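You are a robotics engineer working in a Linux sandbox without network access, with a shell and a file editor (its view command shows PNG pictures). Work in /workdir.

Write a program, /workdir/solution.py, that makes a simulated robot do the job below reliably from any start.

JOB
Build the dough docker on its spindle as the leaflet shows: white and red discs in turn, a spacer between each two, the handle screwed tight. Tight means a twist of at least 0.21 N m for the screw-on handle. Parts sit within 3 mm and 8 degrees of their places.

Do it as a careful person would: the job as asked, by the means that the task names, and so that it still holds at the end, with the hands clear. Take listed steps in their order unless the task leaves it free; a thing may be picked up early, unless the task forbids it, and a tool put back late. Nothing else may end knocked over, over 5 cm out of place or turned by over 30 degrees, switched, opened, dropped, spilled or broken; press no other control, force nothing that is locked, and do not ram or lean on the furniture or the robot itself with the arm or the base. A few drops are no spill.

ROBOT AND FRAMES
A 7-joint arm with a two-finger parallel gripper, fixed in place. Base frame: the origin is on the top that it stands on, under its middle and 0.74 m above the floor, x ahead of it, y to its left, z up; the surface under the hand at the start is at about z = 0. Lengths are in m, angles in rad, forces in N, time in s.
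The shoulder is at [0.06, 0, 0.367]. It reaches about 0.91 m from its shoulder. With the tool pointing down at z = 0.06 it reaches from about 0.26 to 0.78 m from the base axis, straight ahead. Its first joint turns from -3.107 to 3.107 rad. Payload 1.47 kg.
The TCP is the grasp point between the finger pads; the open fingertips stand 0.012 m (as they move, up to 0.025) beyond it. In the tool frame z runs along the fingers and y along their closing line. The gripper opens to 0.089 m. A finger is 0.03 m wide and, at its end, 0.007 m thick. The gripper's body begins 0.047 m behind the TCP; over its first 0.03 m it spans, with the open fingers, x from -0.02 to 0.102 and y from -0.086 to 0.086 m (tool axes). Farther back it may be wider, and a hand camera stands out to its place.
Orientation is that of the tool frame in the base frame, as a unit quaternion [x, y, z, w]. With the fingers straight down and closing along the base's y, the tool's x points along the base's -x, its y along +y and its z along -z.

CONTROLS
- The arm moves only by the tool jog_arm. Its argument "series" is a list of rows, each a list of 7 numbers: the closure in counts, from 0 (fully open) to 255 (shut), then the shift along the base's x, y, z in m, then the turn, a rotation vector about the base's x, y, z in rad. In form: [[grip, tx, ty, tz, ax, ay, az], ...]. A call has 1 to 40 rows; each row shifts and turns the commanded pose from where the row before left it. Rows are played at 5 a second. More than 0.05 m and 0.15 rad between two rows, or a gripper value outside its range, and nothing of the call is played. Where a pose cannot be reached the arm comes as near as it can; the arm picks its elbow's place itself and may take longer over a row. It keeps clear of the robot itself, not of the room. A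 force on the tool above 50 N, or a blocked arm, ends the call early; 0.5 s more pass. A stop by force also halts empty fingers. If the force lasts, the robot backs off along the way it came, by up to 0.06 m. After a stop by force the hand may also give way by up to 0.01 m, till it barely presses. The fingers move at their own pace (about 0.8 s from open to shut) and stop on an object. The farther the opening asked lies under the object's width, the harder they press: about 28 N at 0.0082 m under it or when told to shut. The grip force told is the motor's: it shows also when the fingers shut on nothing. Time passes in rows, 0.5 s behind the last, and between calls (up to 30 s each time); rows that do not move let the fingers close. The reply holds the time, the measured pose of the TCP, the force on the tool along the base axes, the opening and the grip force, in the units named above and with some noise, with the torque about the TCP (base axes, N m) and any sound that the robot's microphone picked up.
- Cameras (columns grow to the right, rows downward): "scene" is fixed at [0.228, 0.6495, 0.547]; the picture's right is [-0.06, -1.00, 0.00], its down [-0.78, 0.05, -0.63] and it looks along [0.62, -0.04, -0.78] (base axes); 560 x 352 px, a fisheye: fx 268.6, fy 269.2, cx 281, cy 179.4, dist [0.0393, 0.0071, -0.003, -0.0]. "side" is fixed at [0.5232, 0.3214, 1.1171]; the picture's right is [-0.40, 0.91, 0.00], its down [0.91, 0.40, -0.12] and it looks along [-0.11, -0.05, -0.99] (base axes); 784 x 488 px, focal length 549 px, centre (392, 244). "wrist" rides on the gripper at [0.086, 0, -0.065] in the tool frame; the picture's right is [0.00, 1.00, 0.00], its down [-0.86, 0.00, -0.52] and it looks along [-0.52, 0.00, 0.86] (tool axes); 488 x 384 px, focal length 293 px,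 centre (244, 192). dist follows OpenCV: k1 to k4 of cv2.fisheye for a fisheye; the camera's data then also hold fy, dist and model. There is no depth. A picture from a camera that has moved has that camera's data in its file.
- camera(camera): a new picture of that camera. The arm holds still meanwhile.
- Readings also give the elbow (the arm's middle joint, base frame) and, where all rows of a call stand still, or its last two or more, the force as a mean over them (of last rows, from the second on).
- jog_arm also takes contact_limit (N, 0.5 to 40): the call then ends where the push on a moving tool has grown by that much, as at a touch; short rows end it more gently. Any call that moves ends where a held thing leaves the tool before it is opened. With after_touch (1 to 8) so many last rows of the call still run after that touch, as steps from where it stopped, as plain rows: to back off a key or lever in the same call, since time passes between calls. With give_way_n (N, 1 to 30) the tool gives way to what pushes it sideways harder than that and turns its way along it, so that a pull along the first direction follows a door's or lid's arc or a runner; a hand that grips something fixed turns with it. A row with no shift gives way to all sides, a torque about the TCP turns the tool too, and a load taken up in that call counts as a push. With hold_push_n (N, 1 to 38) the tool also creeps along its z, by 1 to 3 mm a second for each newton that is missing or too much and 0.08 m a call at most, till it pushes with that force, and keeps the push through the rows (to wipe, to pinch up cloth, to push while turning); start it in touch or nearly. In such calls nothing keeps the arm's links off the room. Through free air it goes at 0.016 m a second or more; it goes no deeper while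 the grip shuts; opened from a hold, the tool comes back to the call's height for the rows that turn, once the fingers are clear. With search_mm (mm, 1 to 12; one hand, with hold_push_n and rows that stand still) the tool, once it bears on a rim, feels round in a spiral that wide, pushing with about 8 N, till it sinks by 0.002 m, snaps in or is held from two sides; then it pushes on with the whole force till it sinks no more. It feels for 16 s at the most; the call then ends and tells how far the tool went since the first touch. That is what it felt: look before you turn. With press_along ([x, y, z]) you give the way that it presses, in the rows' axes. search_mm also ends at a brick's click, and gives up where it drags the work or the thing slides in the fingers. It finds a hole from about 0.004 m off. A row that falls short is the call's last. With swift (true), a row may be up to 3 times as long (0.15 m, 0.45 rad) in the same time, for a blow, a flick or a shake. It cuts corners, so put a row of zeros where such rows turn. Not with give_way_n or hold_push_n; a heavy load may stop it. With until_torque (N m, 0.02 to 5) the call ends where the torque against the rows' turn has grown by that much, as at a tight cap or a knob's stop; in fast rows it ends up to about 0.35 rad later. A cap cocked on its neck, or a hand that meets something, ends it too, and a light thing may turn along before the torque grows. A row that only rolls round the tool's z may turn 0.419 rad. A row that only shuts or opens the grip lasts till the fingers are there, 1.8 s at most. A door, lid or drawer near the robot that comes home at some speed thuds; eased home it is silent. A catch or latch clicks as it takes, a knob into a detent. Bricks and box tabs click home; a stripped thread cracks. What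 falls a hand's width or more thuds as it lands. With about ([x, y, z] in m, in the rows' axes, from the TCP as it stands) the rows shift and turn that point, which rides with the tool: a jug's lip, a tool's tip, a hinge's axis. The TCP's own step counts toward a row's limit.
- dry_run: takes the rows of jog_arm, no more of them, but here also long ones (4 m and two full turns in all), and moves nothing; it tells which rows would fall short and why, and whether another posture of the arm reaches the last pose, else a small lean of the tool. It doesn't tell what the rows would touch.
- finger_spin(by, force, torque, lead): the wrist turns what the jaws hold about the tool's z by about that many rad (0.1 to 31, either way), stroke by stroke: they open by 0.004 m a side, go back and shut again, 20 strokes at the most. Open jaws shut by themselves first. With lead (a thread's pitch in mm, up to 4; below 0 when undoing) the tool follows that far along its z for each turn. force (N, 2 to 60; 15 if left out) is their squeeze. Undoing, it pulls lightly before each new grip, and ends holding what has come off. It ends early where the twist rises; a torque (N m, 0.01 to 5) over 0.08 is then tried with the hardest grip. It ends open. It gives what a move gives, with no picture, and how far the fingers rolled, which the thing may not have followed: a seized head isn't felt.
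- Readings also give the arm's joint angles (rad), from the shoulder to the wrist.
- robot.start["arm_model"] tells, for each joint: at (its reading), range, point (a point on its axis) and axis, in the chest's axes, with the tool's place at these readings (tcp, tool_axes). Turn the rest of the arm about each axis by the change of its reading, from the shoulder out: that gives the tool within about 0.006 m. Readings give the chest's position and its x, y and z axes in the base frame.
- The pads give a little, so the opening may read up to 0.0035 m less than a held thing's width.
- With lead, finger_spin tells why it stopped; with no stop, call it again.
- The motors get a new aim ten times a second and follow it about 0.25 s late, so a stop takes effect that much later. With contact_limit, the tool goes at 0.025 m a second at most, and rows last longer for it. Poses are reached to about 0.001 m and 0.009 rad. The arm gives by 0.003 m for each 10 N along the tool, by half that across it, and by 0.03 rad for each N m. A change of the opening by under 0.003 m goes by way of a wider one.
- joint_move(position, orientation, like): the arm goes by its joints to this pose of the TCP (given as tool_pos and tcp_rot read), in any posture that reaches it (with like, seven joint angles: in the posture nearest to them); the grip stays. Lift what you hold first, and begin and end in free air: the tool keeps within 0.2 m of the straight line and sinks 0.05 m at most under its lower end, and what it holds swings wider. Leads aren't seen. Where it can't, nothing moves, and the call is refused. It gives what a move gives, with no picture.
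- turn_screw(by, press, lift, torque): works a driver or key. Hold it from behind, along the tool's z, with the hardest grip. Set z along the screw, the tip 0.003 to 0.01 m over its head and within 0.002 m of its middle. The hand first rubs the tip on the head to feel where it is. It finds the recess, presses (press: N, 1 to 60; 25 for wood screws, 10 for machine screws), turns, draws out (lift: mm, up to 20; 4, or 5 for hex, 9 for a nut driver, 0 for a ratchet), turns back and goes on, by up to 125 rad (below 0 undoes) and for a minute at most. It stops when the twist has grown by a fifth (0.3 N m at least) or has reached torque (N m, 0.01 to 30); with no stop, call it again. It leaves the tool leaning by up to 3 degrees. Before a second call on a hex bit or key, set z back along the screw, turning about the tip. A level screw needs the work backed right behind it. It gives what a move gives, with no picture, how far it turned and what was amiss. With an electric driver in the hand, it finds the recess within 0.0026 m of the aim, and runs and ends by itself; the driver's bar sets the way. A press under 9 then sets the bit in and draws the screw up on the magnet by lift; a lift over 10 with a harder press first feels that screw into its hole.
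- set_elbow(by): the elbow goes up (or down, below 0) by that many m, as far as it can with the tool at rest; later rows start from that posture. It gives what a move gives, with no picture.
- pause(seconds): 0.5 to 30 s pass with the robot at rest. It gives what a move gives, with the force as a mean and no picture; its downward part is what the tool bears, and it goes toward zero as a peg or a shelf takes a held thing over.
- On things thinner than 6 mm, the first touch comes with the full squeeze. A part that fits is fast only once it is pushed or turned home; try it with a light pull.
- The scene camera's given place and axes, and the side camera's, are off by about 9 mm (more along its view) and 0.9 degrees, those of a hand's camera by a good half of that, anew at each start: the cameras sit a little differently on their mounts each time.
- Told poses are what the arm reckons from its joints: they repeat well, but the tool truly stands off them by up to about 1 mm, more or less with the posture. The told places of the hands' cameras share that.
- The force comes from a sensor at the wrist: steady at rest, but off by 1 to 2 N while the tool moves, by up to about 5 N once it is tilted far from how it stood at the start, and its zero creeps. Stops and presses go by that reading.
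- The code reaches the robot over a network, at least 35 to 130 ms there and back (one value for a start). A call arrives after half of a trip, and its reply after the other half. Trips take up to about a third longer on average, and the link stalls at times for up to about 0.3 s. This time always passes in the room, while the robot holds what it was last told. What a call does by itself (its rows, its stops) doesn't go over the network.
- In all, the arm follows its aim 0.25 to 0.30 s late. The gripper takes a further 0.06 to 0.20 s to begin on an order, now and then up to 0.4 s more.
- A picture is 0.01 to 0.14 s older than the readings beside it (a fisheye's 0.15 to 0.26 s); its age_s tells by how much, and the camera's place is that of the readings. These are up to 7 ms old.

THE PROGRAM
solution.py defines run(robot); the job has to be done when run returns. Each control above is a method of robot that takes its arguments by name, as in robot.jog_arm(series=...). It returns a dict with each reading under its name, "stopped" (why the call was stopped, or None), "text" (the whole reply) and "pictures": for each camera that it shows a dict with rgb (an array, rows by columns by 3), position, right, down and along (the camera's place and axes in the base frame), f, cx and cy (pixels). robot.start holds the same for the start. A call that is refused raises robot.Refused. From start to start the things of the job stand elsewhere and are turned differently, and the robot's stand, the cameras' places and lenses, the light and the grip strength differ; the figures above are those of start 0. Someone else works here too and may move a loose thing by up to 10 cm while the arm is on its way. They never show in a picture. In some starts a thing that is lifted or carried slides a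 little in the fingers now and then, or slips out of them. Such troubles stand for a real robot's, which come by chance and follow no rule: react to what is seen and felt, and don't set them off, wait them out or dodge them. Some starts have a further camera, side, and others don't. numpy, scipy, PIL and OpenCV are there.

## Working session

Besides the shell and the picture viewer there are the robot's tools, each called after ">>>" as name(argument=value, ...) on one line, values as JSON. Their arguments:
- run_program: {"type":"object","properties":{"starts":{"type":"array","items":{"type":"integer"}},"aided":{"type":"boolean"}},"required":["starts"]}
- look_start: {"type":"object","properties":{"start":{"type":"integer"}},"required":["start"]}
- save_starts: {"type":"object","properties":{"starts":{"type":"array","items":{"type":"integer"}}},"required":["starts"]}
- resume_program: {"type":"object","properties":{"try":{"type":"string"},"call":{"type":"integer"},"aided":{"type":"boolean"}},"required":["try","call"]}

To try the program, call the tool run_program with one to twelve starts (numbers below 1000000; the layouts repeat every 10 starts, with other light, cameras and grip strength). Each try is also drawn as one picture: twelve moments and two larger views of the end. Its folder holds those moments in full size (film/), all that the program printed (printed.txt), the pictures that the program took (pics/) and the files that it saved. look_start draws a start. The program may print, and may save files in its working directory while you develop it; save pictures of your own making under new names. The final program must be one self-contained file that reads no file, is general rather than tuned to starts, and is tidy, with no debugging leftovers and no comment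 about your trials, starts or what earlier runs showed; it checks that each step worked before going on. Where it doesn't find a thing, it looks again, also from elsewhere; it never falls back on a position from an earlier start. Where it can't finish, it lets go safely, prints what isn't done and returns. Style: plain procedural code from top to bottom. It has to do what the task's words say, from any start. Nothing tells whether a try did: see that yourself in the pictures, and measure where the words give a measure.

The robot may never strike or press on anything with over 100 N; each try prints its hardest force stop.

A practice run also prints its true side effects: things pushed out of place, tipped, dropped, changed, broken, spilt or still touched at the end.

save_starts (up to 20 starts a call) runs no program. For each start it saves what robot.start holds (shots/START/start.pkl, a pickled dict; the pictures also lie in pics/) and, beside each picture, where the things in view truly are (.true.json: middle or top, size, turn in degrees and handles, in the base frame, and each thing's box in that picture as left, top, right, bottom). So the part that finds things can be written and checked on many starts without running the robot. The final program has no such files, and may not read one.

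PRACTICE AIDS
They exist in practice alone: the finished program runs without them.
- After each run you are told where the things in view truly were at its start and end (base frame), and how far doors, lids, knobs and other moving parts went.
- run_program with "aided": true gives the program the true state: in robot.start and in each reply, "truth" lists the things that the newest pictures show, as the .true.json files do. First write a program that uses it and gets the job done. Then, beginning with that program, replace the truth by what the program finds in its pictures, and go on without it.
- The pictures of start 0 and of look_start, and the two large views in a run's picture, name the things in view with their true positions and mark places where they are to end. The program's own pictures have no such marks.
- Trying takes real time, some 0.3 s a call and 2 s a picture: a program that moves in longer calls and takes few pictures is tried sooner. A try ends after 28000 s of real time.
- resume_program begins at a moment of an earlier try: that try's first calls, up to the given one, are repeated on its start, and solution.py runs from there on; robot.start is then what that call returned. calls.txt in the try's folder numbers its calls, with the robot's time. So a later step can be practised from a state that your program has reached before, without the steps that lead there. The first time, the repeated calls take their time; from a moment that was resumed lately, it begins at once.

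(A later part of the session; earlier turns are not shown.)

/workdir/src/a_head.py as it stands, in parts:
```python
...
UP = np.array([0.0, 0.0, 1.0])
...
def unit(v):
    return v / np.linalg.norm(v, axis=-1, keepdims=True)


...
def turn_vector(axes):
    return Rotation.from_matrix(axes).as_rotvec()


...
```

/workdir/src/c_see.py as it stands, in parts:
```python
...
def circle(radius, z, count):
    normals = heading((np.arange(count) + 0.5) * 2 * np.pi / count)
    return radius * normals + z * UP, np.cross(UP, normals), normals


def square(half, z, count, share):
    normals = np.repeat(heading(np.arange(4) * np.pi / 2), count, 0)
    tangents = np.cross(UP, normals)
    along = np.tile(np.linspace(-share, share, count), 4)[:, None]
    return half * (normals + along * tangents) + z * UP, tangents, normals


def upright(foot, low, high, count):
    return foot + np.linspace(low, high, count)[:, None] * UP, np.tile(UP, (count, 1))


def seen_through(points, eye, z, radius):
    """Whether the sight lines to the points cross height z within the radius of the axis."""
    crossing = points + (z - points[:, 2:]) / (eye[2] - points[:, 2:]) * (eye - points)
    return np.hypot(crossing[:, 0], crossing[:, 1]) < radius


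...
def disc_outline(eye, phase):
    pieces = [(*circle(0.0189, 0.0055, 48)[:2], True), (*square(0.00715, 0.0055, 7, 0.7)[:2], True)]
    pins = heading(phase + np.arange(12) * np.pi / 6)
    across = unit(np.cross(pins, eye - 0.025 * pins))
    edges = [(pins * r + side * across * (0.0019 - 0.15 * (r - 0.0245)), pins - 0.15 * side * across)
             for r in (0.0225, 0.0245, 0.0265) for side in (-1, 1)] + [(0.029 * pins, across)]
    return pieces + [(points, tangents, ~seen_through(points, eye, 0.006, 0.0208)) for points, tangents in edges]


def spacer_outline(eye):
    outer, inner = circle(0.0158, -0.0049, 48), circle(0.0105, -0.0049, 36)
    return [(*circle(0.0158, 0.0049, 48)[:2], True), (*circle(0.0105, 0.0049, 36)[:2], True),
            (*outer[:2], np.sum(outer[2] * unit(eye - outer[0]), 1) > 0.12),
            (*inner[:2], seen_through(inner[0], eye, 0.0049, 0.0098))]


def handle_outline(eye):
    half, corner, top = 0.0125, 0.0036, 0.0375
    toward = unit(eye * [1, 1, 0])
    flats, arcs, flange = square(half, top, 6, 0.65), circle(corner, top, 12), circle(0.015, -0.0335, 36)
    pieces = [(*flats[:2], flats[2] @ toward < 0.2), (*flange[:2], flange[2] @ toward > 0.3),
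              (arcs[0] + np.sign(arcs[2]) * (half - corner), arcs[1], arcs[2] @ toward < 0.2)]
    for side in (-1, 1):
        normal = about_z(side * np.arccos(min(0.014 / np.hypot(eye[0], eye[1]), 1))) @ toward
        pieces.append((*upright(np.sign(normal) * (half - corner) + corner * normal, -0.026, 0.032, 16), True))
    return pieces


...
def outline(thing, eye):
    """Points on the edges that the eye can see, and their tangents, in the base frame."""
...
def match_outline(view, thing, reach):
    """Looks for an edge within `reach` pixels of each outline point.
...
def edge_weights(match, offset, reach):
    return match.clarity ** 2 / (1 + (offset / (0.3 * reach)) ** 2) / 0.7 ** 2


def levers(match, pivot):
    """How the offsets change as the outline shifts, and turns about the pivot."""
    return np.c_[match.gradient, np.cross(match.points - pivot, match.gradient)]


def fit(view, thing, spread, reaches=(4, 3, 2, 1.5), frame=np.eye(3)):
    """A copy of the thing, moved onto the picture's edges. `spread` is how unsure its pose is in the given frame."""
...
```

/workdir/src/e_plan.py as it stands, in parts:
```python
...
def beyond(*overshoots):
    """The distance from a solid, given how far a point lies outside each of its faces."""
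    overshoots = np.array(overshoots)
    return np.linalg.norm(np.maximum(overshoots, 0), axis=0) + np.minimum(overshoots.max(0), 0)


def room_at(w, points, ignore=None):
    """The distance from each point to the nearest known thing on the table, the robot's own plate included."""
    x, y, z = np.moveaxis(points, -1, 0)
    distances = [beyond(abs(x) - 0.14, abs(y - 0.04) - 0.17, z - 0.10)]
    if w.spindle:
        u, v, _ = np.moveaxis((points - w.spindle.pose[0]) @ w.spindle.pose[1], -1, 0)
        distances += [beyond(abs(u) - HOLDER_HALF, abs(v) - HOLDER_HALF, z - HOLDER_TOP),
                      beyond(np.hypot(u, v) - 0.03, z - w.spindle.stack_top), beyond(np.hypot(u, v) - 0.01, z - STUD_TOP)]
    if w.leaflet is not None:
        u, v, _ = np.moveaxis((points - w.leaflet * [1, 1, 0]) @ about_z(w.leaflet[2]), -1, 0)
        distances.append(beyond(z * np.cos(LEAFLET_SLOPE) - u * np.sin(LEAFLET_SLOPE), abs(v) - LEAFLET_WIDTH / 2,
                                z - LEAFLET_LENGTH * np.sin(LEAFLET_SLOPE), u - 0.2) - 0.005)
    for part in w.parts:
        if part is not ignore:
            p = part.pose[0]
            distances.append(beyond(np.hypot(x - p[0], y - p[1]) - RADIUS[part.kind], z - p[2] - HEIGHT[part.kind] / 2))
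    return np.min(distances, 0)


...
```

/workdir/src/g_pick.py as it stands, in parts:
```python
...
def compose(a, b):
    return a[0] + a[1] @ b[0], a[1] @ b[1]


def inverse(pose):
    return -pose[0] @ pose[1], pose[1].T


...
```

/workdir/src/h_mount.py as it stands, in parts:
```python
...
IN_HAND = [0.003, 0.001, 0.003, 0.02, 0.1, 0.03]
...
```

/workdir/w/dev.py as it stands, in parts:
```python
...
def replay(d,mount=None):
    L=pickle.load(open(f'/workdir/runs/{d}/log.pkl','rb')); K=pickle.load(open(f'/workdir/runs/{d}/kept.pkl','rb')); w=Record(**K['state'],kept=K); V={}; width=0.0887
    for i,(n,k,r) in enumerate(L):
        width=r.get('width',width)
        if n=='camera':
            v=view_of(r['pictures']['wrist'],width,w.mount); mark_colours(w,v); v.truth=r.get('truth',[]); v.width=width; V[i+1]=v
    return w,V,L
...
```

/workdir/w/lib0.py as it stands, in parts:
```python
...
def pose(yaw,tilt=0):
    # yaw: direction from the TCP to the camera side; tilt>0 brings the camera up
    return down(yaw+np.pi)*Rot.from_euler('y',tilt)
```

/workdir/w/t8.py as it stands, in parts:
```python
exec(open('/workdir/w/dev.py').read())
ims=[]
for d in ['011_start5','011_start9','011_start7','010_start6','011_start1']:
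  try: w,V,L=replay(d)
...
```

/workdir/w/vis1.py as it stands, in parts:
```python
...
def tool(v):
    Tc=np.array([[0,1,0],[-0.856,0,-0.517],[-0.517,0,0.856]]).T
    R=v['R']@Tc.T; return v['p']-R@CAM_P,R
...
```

View /workdir/w/a.png

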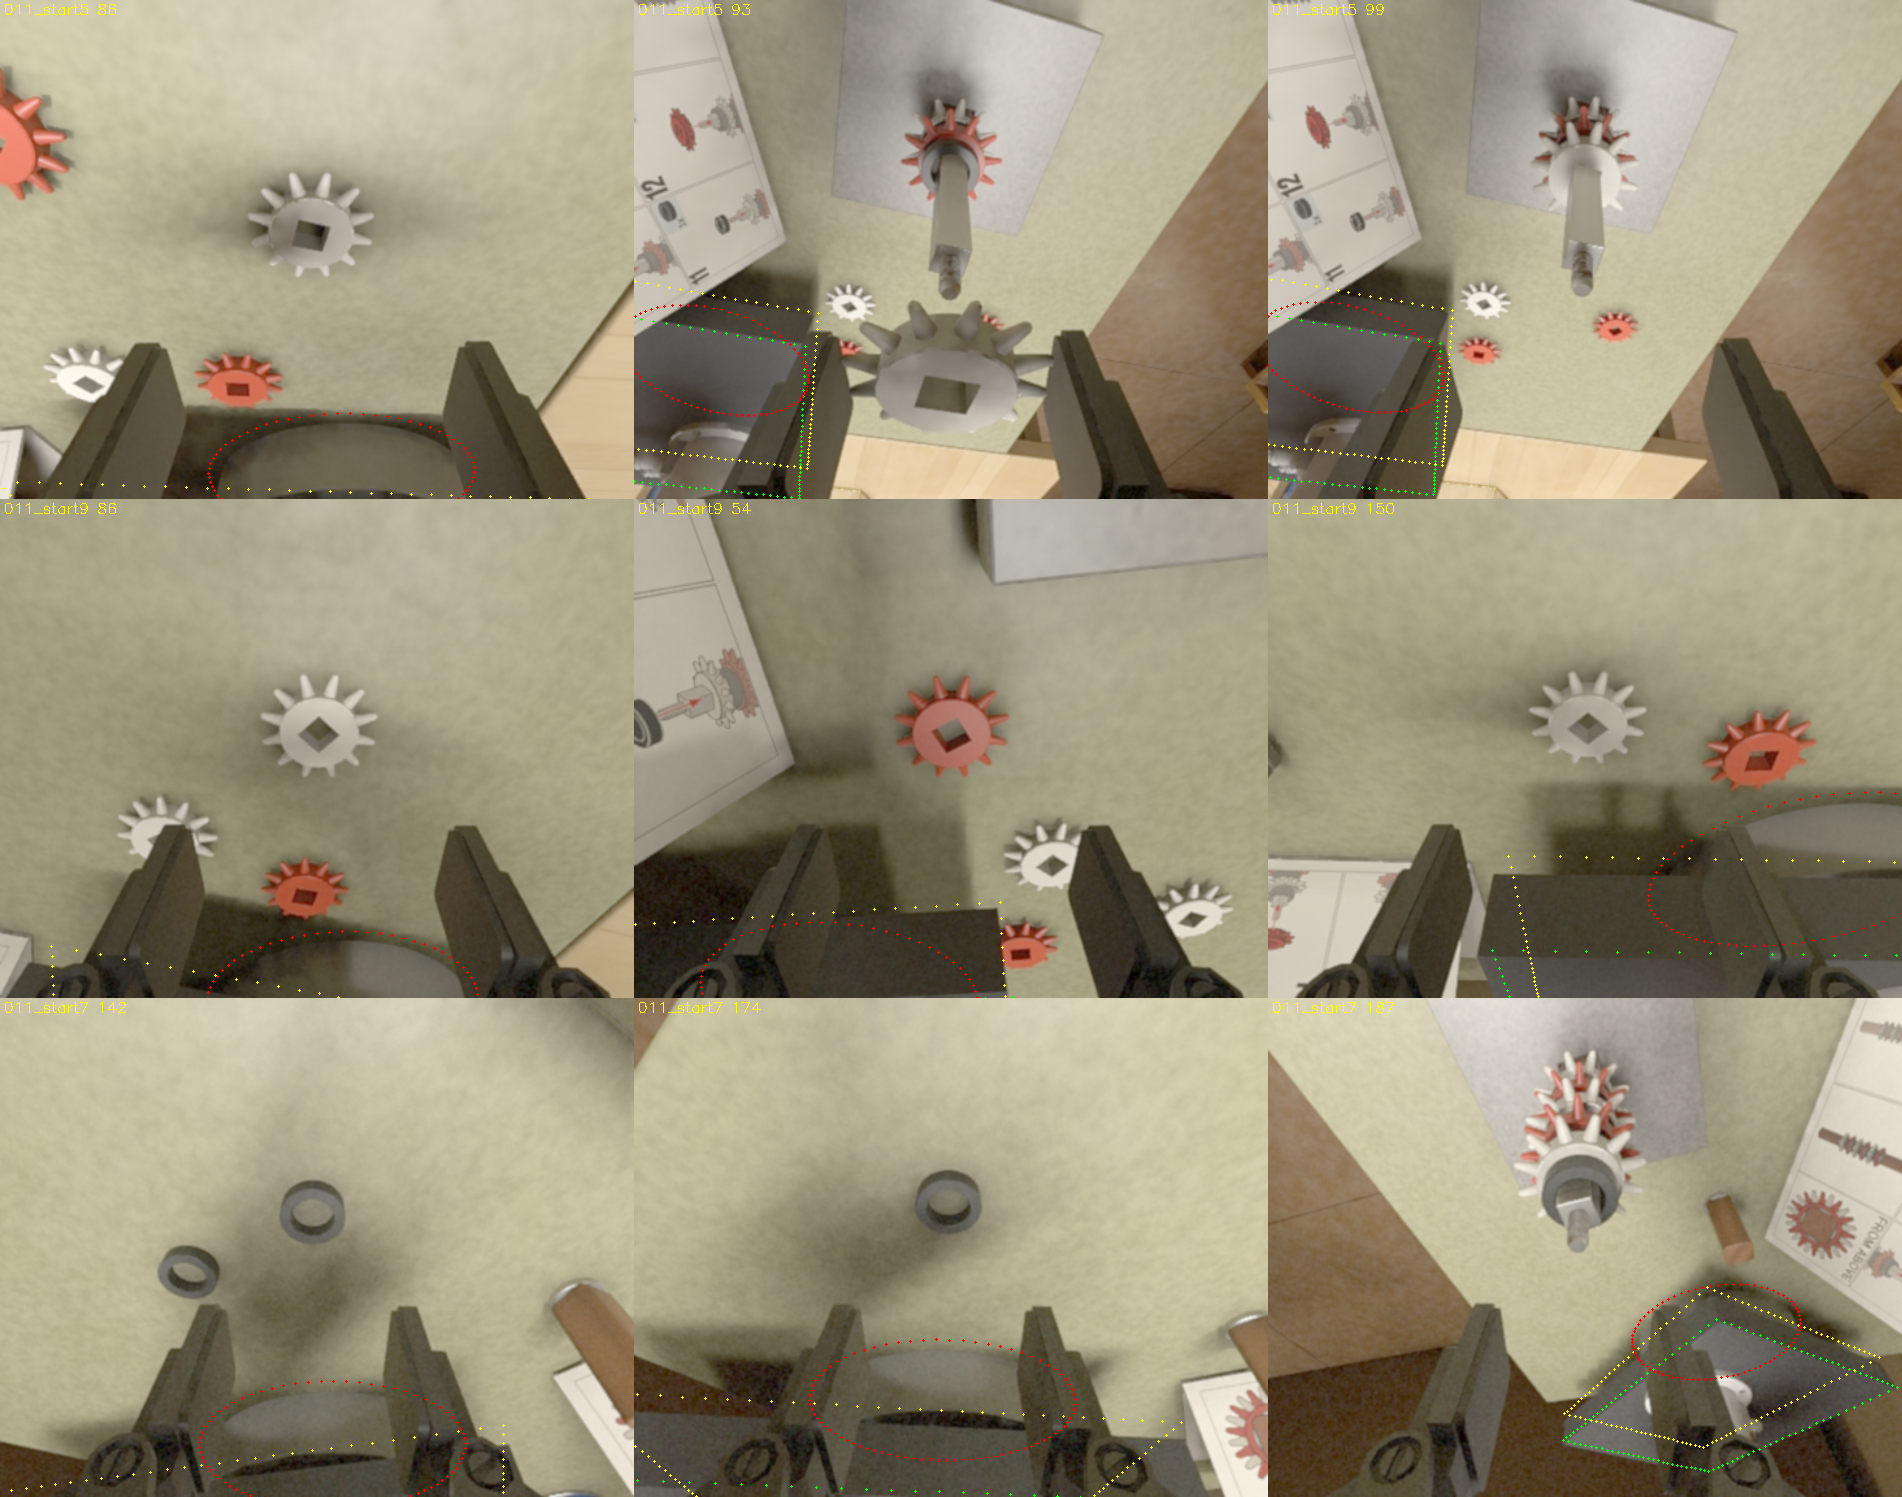

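```bash
cd /workdir; python - <<'E'
s=open('src/e_plan.py').read()
s=s.replace("distances = [beyond(abs(x) - 0.14, abs(y - 0.04) - 0.17, z - 0.10)]","distances = [beyond(abs(x) - 0.14, abs(y - 0.042) - 0.177, abs(z - 0.08) - 0.02), beyond(np.hypot(x, y) - 0.112, z - 0.1)]")
open('src/e_plan.py','w').write(s)
s=open('src/c_see.py').read()
s=s.replace('''def upright(''','''def rim(eye, radius, z, count, rounding, outward=1):
    """The line that the eye sees of a rounded rim; also whether it sees the wall there."""
    points, tangents, normals = circle(radius, z, count)
    wall, face, sight = outward * normals, np.sign(z) * UP, unit(eye - points)
    on_wall, on_face = np.sum(wall * sight, 1, keepdims=True), np.sum(face * sight, 1, keepdims=True)
    bulge = unit(np.where(on_wall * on_face < 0, abs(on_face) * wall + abs(on_wall) * face, wall + face))
    return points + rounding * (bulge - wall - face), tangents, on_wall[:, 0] > 0.12


def upright(''')
s=s.replace('''    pieces = [(*circle(0.0189, 0.0055, 48)[:2], True), (*square(0.00715, 0.0055, 7, 0.7)[:2], True)]''','''    pieces = [(*rim(eye, G.hub, G.dh, 48, G.dr)[:2], True), (*square(G.hole, G.hz, 7, 0.7)[:2], True)]''')
s=s.replace("(0.0019 - 0.15 * (r - 0.0245))","(G.pin - 0.15 * (r - 0.0245))").replace("[(0.029 * pins, across)]","[(G.tip * pins, across)]")
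i=s.index('def spacer_outline'); j=s.index('def handle_outline')
s=s[:i]+'''def spacer_outline(eye):
    bore = rim(eye, G.ri, -G.rh, 36, G.rri, -1)
    return [(*rim(eye, G.ro, G.rh, 48, G.rro)[:2], True), (*rim(eye, G.ri, G.rh, 36, G.rri, -1)[:2], True),
            rim(eye, G.ro, -G.rh, 48, G.rro), (*bore[:2], seen_through(bore[0], eye, 0.005, 0.0098))]


G = Record(hub=0.019, dh=0.006, dr=0.001, hole=0.00715, hz=0.0058, pin=0.0019, tip=0.029, ro=0.016, ri=0.0105, rh=0.005, rro=0.0008, rri=0.0003)
'''+s[j:]
open('src/c_see.py','w').write(s)
E
cat > w/t9.py <<'E'
exec(open('/workdir/w/dev.py').read())
D=[]
for d in ['011_start1','011_start9','011_start5','011_start7']:
    w,V,L=replay(d)
    for k,h in w.kept.items():
        if k.startswith('held') and h.kind!='handle' and not (d=='011_start7' and k in('held_133','held_165')): D.append((V[int(k[5:])],h,d))
G0=dict(vars(G))
for gamma in (1,1.5,2.2):
  vars(G).update(G0)
  for v,h,d in D:
    if not hasattr(v,'raw'): v.raw=v.image
    v.image=(120*(v.raw/120)**gamma).astype(np.float32)
  for kinds,keys in ((('spacer',),['ro','ri','rh','rro','rri']),(('white','red'),['hub','dh','dr','hole','hz','pin','tip'])):
    S=[(v,h) for v,h,d in D if h.kind in kinds]
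    for it in range(4):
        A=np.diag([1/0.001**2]*len(keys)); b=A@np.array([getattr(G,k)-G0[k] for k in keys]); res=[]
        for v,h in S:
            sp=np.array([0.0005,0.0003,0.0004,0.004,0.004,0.01]); g=Record(kind=h.kind,pose=compose(v.tool,h.pose))
            f=fit(v,g,sp/4,(4,2,1.5),v.tool[1]); m=match_outline(v,f,1.5); P=outline(f,v.eye)[0]
            idx=[np.argmin(np.linalg.norm(P-p,axis=1)) for p in m.points]; J=[]
            for k in keys:
                setattr(G,k,getattr(G,k)+1e-8); Q=outline(f,v.eye)[0]; setattr(G,k,getattr(G,k)-1e-8)
                J.append(np.sum((Q-P)[idx]*m.gradient,1)/1e-8)
            J=np.array(J).T; Jp=levers(m,f.pose[0]); W=edge_weights(m,m.offset,1.5)/9
            F=np.kron(np.eye(2),v.tool[1].T); K=F.T@np.diag(sp**-2)@F; dr=np.r_[f.pose[0]-g.pose[0],turn_vector(f.pose[1]@g.pose[1].T)]
            Hp=Jp.T*W@Jp+K; C=J.T*W@Jp; gp=Jp.T@(W*m.offset)+K@dr
            A+=J.T*W@J-C@np.linalg.solve(Hp,C.T); b+=J.T@(W*m.offset)-C@np.linalg.solve(Hp,gp); res.append(abs(m.offset[m.clarity>0.5]))
        st=-np.linalg.solve(A,b)
        for k,x in zip(keys,st): setattr(G,k,getattr(G,k)+x)
    E=[]
    for v,h in S:
        g=Record(kind=h.kind,pose=compose(v.tool,h.pose)); f=fit(v,g,IN_HAND,(6,4,3,2,1.5),v.tool[1]); p=compose(inverse(v.tool),f.pose)
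        E.append(np.r_[(p[0]-h.pose[0])*1000,np.degrees(turn_vector(p[1]@h.pose[1].T))[1],f.score])
    print(gamma,{k:round(float(getattr(G,k))*1000,2) for k in keys},'res',np.median(np.concatenate(res)).round(3),'\n    mean',np.mean(E,0).round(2),'sd',np.std(E,0).round(2))
E
python w/t9.py
```

```text
1 {'ro': 16.0, 'ri': 10.45, 'rh': 4.58, 'rro': 0.16, 'rri': 0.24} res 0.221 
    mean [-0.59 -0.02 -0.2  -0.28  0.85] sd [0.51 0.09 0.37 0.23 0.07]
1 {'hub': 18.9, 'dh': 5.64, 'dr': -0.11, 'hole': 7.31, 'hz': 6.08, 'pin': 2.04, 'tip': 29.27} res 0.419 
    mean [-0.41 -0.03 -0.1  -0.42  0.7 ] sd [0.58 0.09 0.49 0.36 0.04]
1.5 {'ro': 16.05, 'ri': 10.41, 'rh': 4.61, 'rro': 0.13, 'rri': 0.2} res 0.214 
    mean [-0.55 -0.02 -0.24 -0.24  0.8 ] sd [0.5  0.09 0.36 0.23 0.09]
1.5 {'hub': 18.9, 'dh': 5.67, 'dr': -0.06, 'hole': 7.34, 'hz': 6.12, 'pin': 2.08, 'tip': 29.31} res 0.402 
    mean [-0.42 -0.05 -0.07 -0.41  0.71] sd [0.65 0.1  0.52 0.37 0.04]
2.2 {'ro': 16.09, 'ri': 10.32, 'rh': 4.75, 'rro': 0.27, 'rri': 0.4} res 0.255 
    mean [-0.49 -0.03 -0.29 -0.18  0.66] sd [0.47 0.09 0.34 0.21 0.08]
2.2 {'hub': 18.93, 'dh': 5.71, 'dr': 0.03, 'hole': 7.38, 'hz': 6.15, 'pin': 2.11, 'tip': 29.34} res 0.384 
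    mean [-0.36 -0.05 -0.1  -0.33  0.69] sd [0.65 0.1  0.55 0.33 0.05]
```

```bash
cd /workdir && ls src w runs | head -80 && cat src/a_head.py src/b_move.py
```

```text
runs:
002_start6
003_start6
004_start6
005_start6
006_start6
007_start9
008_start0
008_start1
008_start16
008_start2
008_start3
008_start4
008_start5
008_start7
008_start8
008_start9
009_start1
009_start9
010_start6
011_start1
011_start5
011_start7
011_start9

src:
a_head.py
b_move.py
c_see.py
d_find.py
e_plan.py
f_survey.py
g_pick.py
h_mount.py
y_run.py

w:
a.png
b.png
ba0.py
brief.sh
build.sh
dev.py
e1.py
e2.py
e3.py
e4.py
e5.py
e6.py
e7.py
harness.py
k.py
lib0.py
m_scene.png
m_side.png
m_wrist.png
mont.py
sheet.py
t1.py
t2.py
t3.py
t4.py
t5.py
t6.py
t7.py
t8.py
t9.py
vis0.py
vis1.py
z.py
"""Builds the dough docker: white and red pin discs in turn, a spacer between each two, the handle on top.

The wrist camera finds the parts and is calibrated on them. Each part is gripped, measured in the
fingers, lined up with the spindle and guided down it; the handle is then screwed tight.
Lengths are in m and angles in rad. A pose is a pair: position and matrix of axes, in the base frame.
"""
from types import SimpleNamespace as Record

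import cv2
import numpy as np
from scipy.optimize import least_squares
from scipy.spatial.transform import Rotation

ORDER = ["white", "spacer", "red", "spacer", "white", "spacer", "red", "spacer", "white", "spacer", "red"]
NAME = {"white": "white disc", "red": "red disc", "spacer": "spacer", "handle": "handle"}
TIGHT = 0.32

# The parts. A loose part's origin is its middle; the spindle's is on the table, under its axis.
HEIGHT = {"white": 0.012, "red": 0.012, "spacer": 0.010, "handle": 0.077}
RADIUS = {"white": 0.029, "red": 0.029, "spacer": 0.016, "handle": 0.016}
GRIP_WIDTH = {"white": 0.0565, "red": 0.0565, "spacer": 0.0315, "handle": 0.025}
PIN_PHASE = {"white": 0.0, "red": np.pi / 12}
HOLDER_HALF, HOLDER_TOP = 0.078, 0.056
COLLAR_TOP, SHAFT_TOP, STUD_TOP = 0.0885, 0.2082, 0.227
LEAFLET_WIDTH, LEAFLET_LENGTH, LEAFLET_SLOPE = 0.42, 0.297, 1.10

# The robot.
SHOULDER = np.array([0.06, 0.0, 0.367])
UPPER_ARM, FOREARM, WRIST_BACK, WRIST_ASIDE = 0.2977, 0.3512, 0.247, 0.076
WRIST_NEAREST, WRIST_FARTHEST = 0.16, 0.643
FULL_OPENING, PALM = 0.0887, 0.047
CAMERA_PLACE = np.array([0.086, 0.0, -0.065])
CAMERA_AXES = np.array([[0.0, 1.0, 0.0], [-0.856, 0.0, -0.517], [-0.517, 0.0, 0.856]]).T
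UP = np.array([0.0, 0.0, 1.0])

SAFE_HEIGHT, HOVER, STANDOFF, MAP_CELL = 0.37, 0.255, 0.085, 0.005


class Trouble(Exception):
    """A step that can't be finished."""


# ---------------------------------------------------------------- geometry

def unit(v):
    return v / np.linalg.norm(v, axis=-1, keepdims=True)


def wrap(angle, period=2 * np.pi):
    return (angle + period / 2) % period - period / 2


def turn(vector):
    return cv2.Rodrigues(np.asarray(vector, float))[0]


def turn_vector(axes):
    return Rotation.from_matrix(axes).as_rotvec()


def about_z(angle):
    return turn(angle * UP)


def heading(angle):
    angle = np.asarray(angle, float)
    return np.stack([np.cos(angle), np.sin(angle), 0 * angle], -1)


def yaw_of(axes):
    return np.arctan2(axes[1, 0], axes[0, 0])


def swing_to(a, b):
    """The shortest turn that takes direction a to direction b."""
    axis = np.cross(a, b)
    return axis / max(np.linalg.norm(axis), 1e-9) * np.arctan2(np.linalg.norm(axis), a @ b)


def hand_axes(yaw, tilt=0.0):
    """Tool axes pointing down with the camera on the side `yaw`; a positive tilt raises the camera."""
    return about_z(yaw) @ np.diag([1.0, -1.0, -1.0]) @ turn([0, tilt, 0])


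def azimuth(p):
    return np.arctan2(p[1] - SHOULDER[1], p[0] - SHOULDER[0])


def distance_out(p):
    return np.hypot(p[0] - SHOULDER[0], p[1] - SHOULDER[1])


def to_polar(pose):
    """Distance, azimuth and height about the first joint, the wrist's twist, and the sideways and inward lean."""
    p, axes = pose
    local = about_z(-azimuth(p)) @ axes
    lean = swing_to(-UP, local[:, 2])
    return np.array([distance_out(p), azimuth(p), p[2], yaw_of(turn(-lean) @ local), lean[0], lean[1]])


def from_polar(polar):
    r, az, z, twist, sideways, inward = polar
    p = SHOULDER * [1, 1, 0] + r * heading(az) + z * UP
    return p, about_z(az) @ turn([sideways, inward, 0]) @ hand_axes(twist)


def wrist_point(pose):
    p, axes = pose
    out = heading(azimuth(p))
    return p - WRIST_BACK * axes[:, 2] - WRIST_ASIDE * unit(out - (out @ axes[:, 2]) * axes[:, 2])


def stretch(pose):
    return np.linalg.norm(wrist_point(pose) - SHOULDER)


def fingertip(opening):
    """How far the fingertips stand beyond the TCP; they advance as they close."""
    return np.sqrt(0.055 ** 2 - (opening / 2 - 0.0089) ** 2) - 0.03


# ---------------------------------------------------------------- moving

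def note(w, reply, trust=1.0):
    """Takes in a reply. The aim follows the measured pose slowly in free moves, which evens out joint play."""
    w.reading = reply
    w.pose = np.array(reply["tool_pos"], float), Rotation.from_quat(reply["tcp_rot"]).as_matrix()
    p, axes = w.aim
    w.aim = p + trust * (w.pose[0] - p), turn(trust * turn_vector(w.pose[1] @ axes.T)) @ axes


def rows_through(start, poses, grip, step):
    rows = []
    for pose in poses:
        shift, rotation = pose[0] - start[0], turn_vector(pose[1] @ start[1].T)
        n = int(max(1, np.ceil(np.linalg.norm(shift) / step), np.ceil(np.linalg.norm(rotation) / 0.145)))
        rows += [[grip, *(shift / n).tolist(), *(rotation / n).tolist()]] * n
        start = pose
    return rows


def move(w, poses, step=0.048, **options):
    """Goes through the poses in straight lines and settles. Returns whether it got to the end."""
    rows = rows_through(w.aim, poses, w.grip, step) + [[w.grip, 0, 0, 0, 0, 0, 0]]
    for first in range(0, len(rows), 40):
        reply = w.robot.jog_arm(series=rows[first:first + 40], **options)
        if reply["stopped"] or "out of reach" in reply["text"]:
            note(w, reply)
            if np.linalg.norm(w.pose[0] - poses[-1][0]) > 0.003 or reply["stopped"]:
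                return False
            return first + 40 >= len(rows)
    w.aim = poses[-1]
    note(w, reply, 0.3)
    return True


def shift(w, vector, **options):
    return move(w, [(w.aim[0] + vector, w.aim[1])], **options)


def counts(opening):
    return int(round(255 * (1 - np.clip(opening / FULL_OPENING, 0, 1))))


def set_fingers(w, opening):
    w.grip = counts(opening)
    note(w, w.robot.jog_arm(series=[[w.grip, 0, 0, 0, 0, 0, 0]] * 3), 0.0)
    return w.reading["width"]


def sweep(poses):
    """A path through the poses that swings round the base, leaning the hand where the elbow would fold up."""
    path = []
    for start, goal in zip(poses, poses[1:]):
        a, b = to_polar(start), to_polar(goal)
        d = b - a
        length = np.linalg.norm([d[0], d[1] * max(a[0], b[0]), d[2]])
        n = int(np.ceil(max(length / 0.042, (abs(d[1] + d[3]) + np.linalg.norm(d[4:])) / 0.14, 1)))
        for i in range(1, n):
            polar = a + d * i / n
            while stretch(from_polar(polar)) < WRIST_NEAREST and polar[5] < 0.7:
                polar[5] += 0.02
            path.append(from_polar(polar))
        path.append(goal)
    return path


def take_plain_posture(w):
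    """Brings the hand high up, camera outward, with the elbow straight above the line from shoulder to wrist."""
    az = float(np.clip(azimuth(w.pose[0]), -1.3, 1.3))
    if w.pose[0][2] < 0.33:
        shift(w, (0.33 - w.pose[0][2]) * UP)
    for r in (0.42, 0.5, 0.36):
        p, axes = from_polar([r, az, 0.42, 0, 0, -0.3])
        try:
            reply = w.robot.joint_move(position=p.tolist(), orientation=Rotation.from_matrix(axes).as_quat().tolist(),
                                       like=[az, -0.4, 0.0, 2.3, 0.0, 1.0, 0.0])
        except w.robot.Refused:
            continue
        note(w, reply)
        return
    move(w, sweep([w.aim, from_polar([0.42, az, 0.42, 0, 0, -0.3])]))
```

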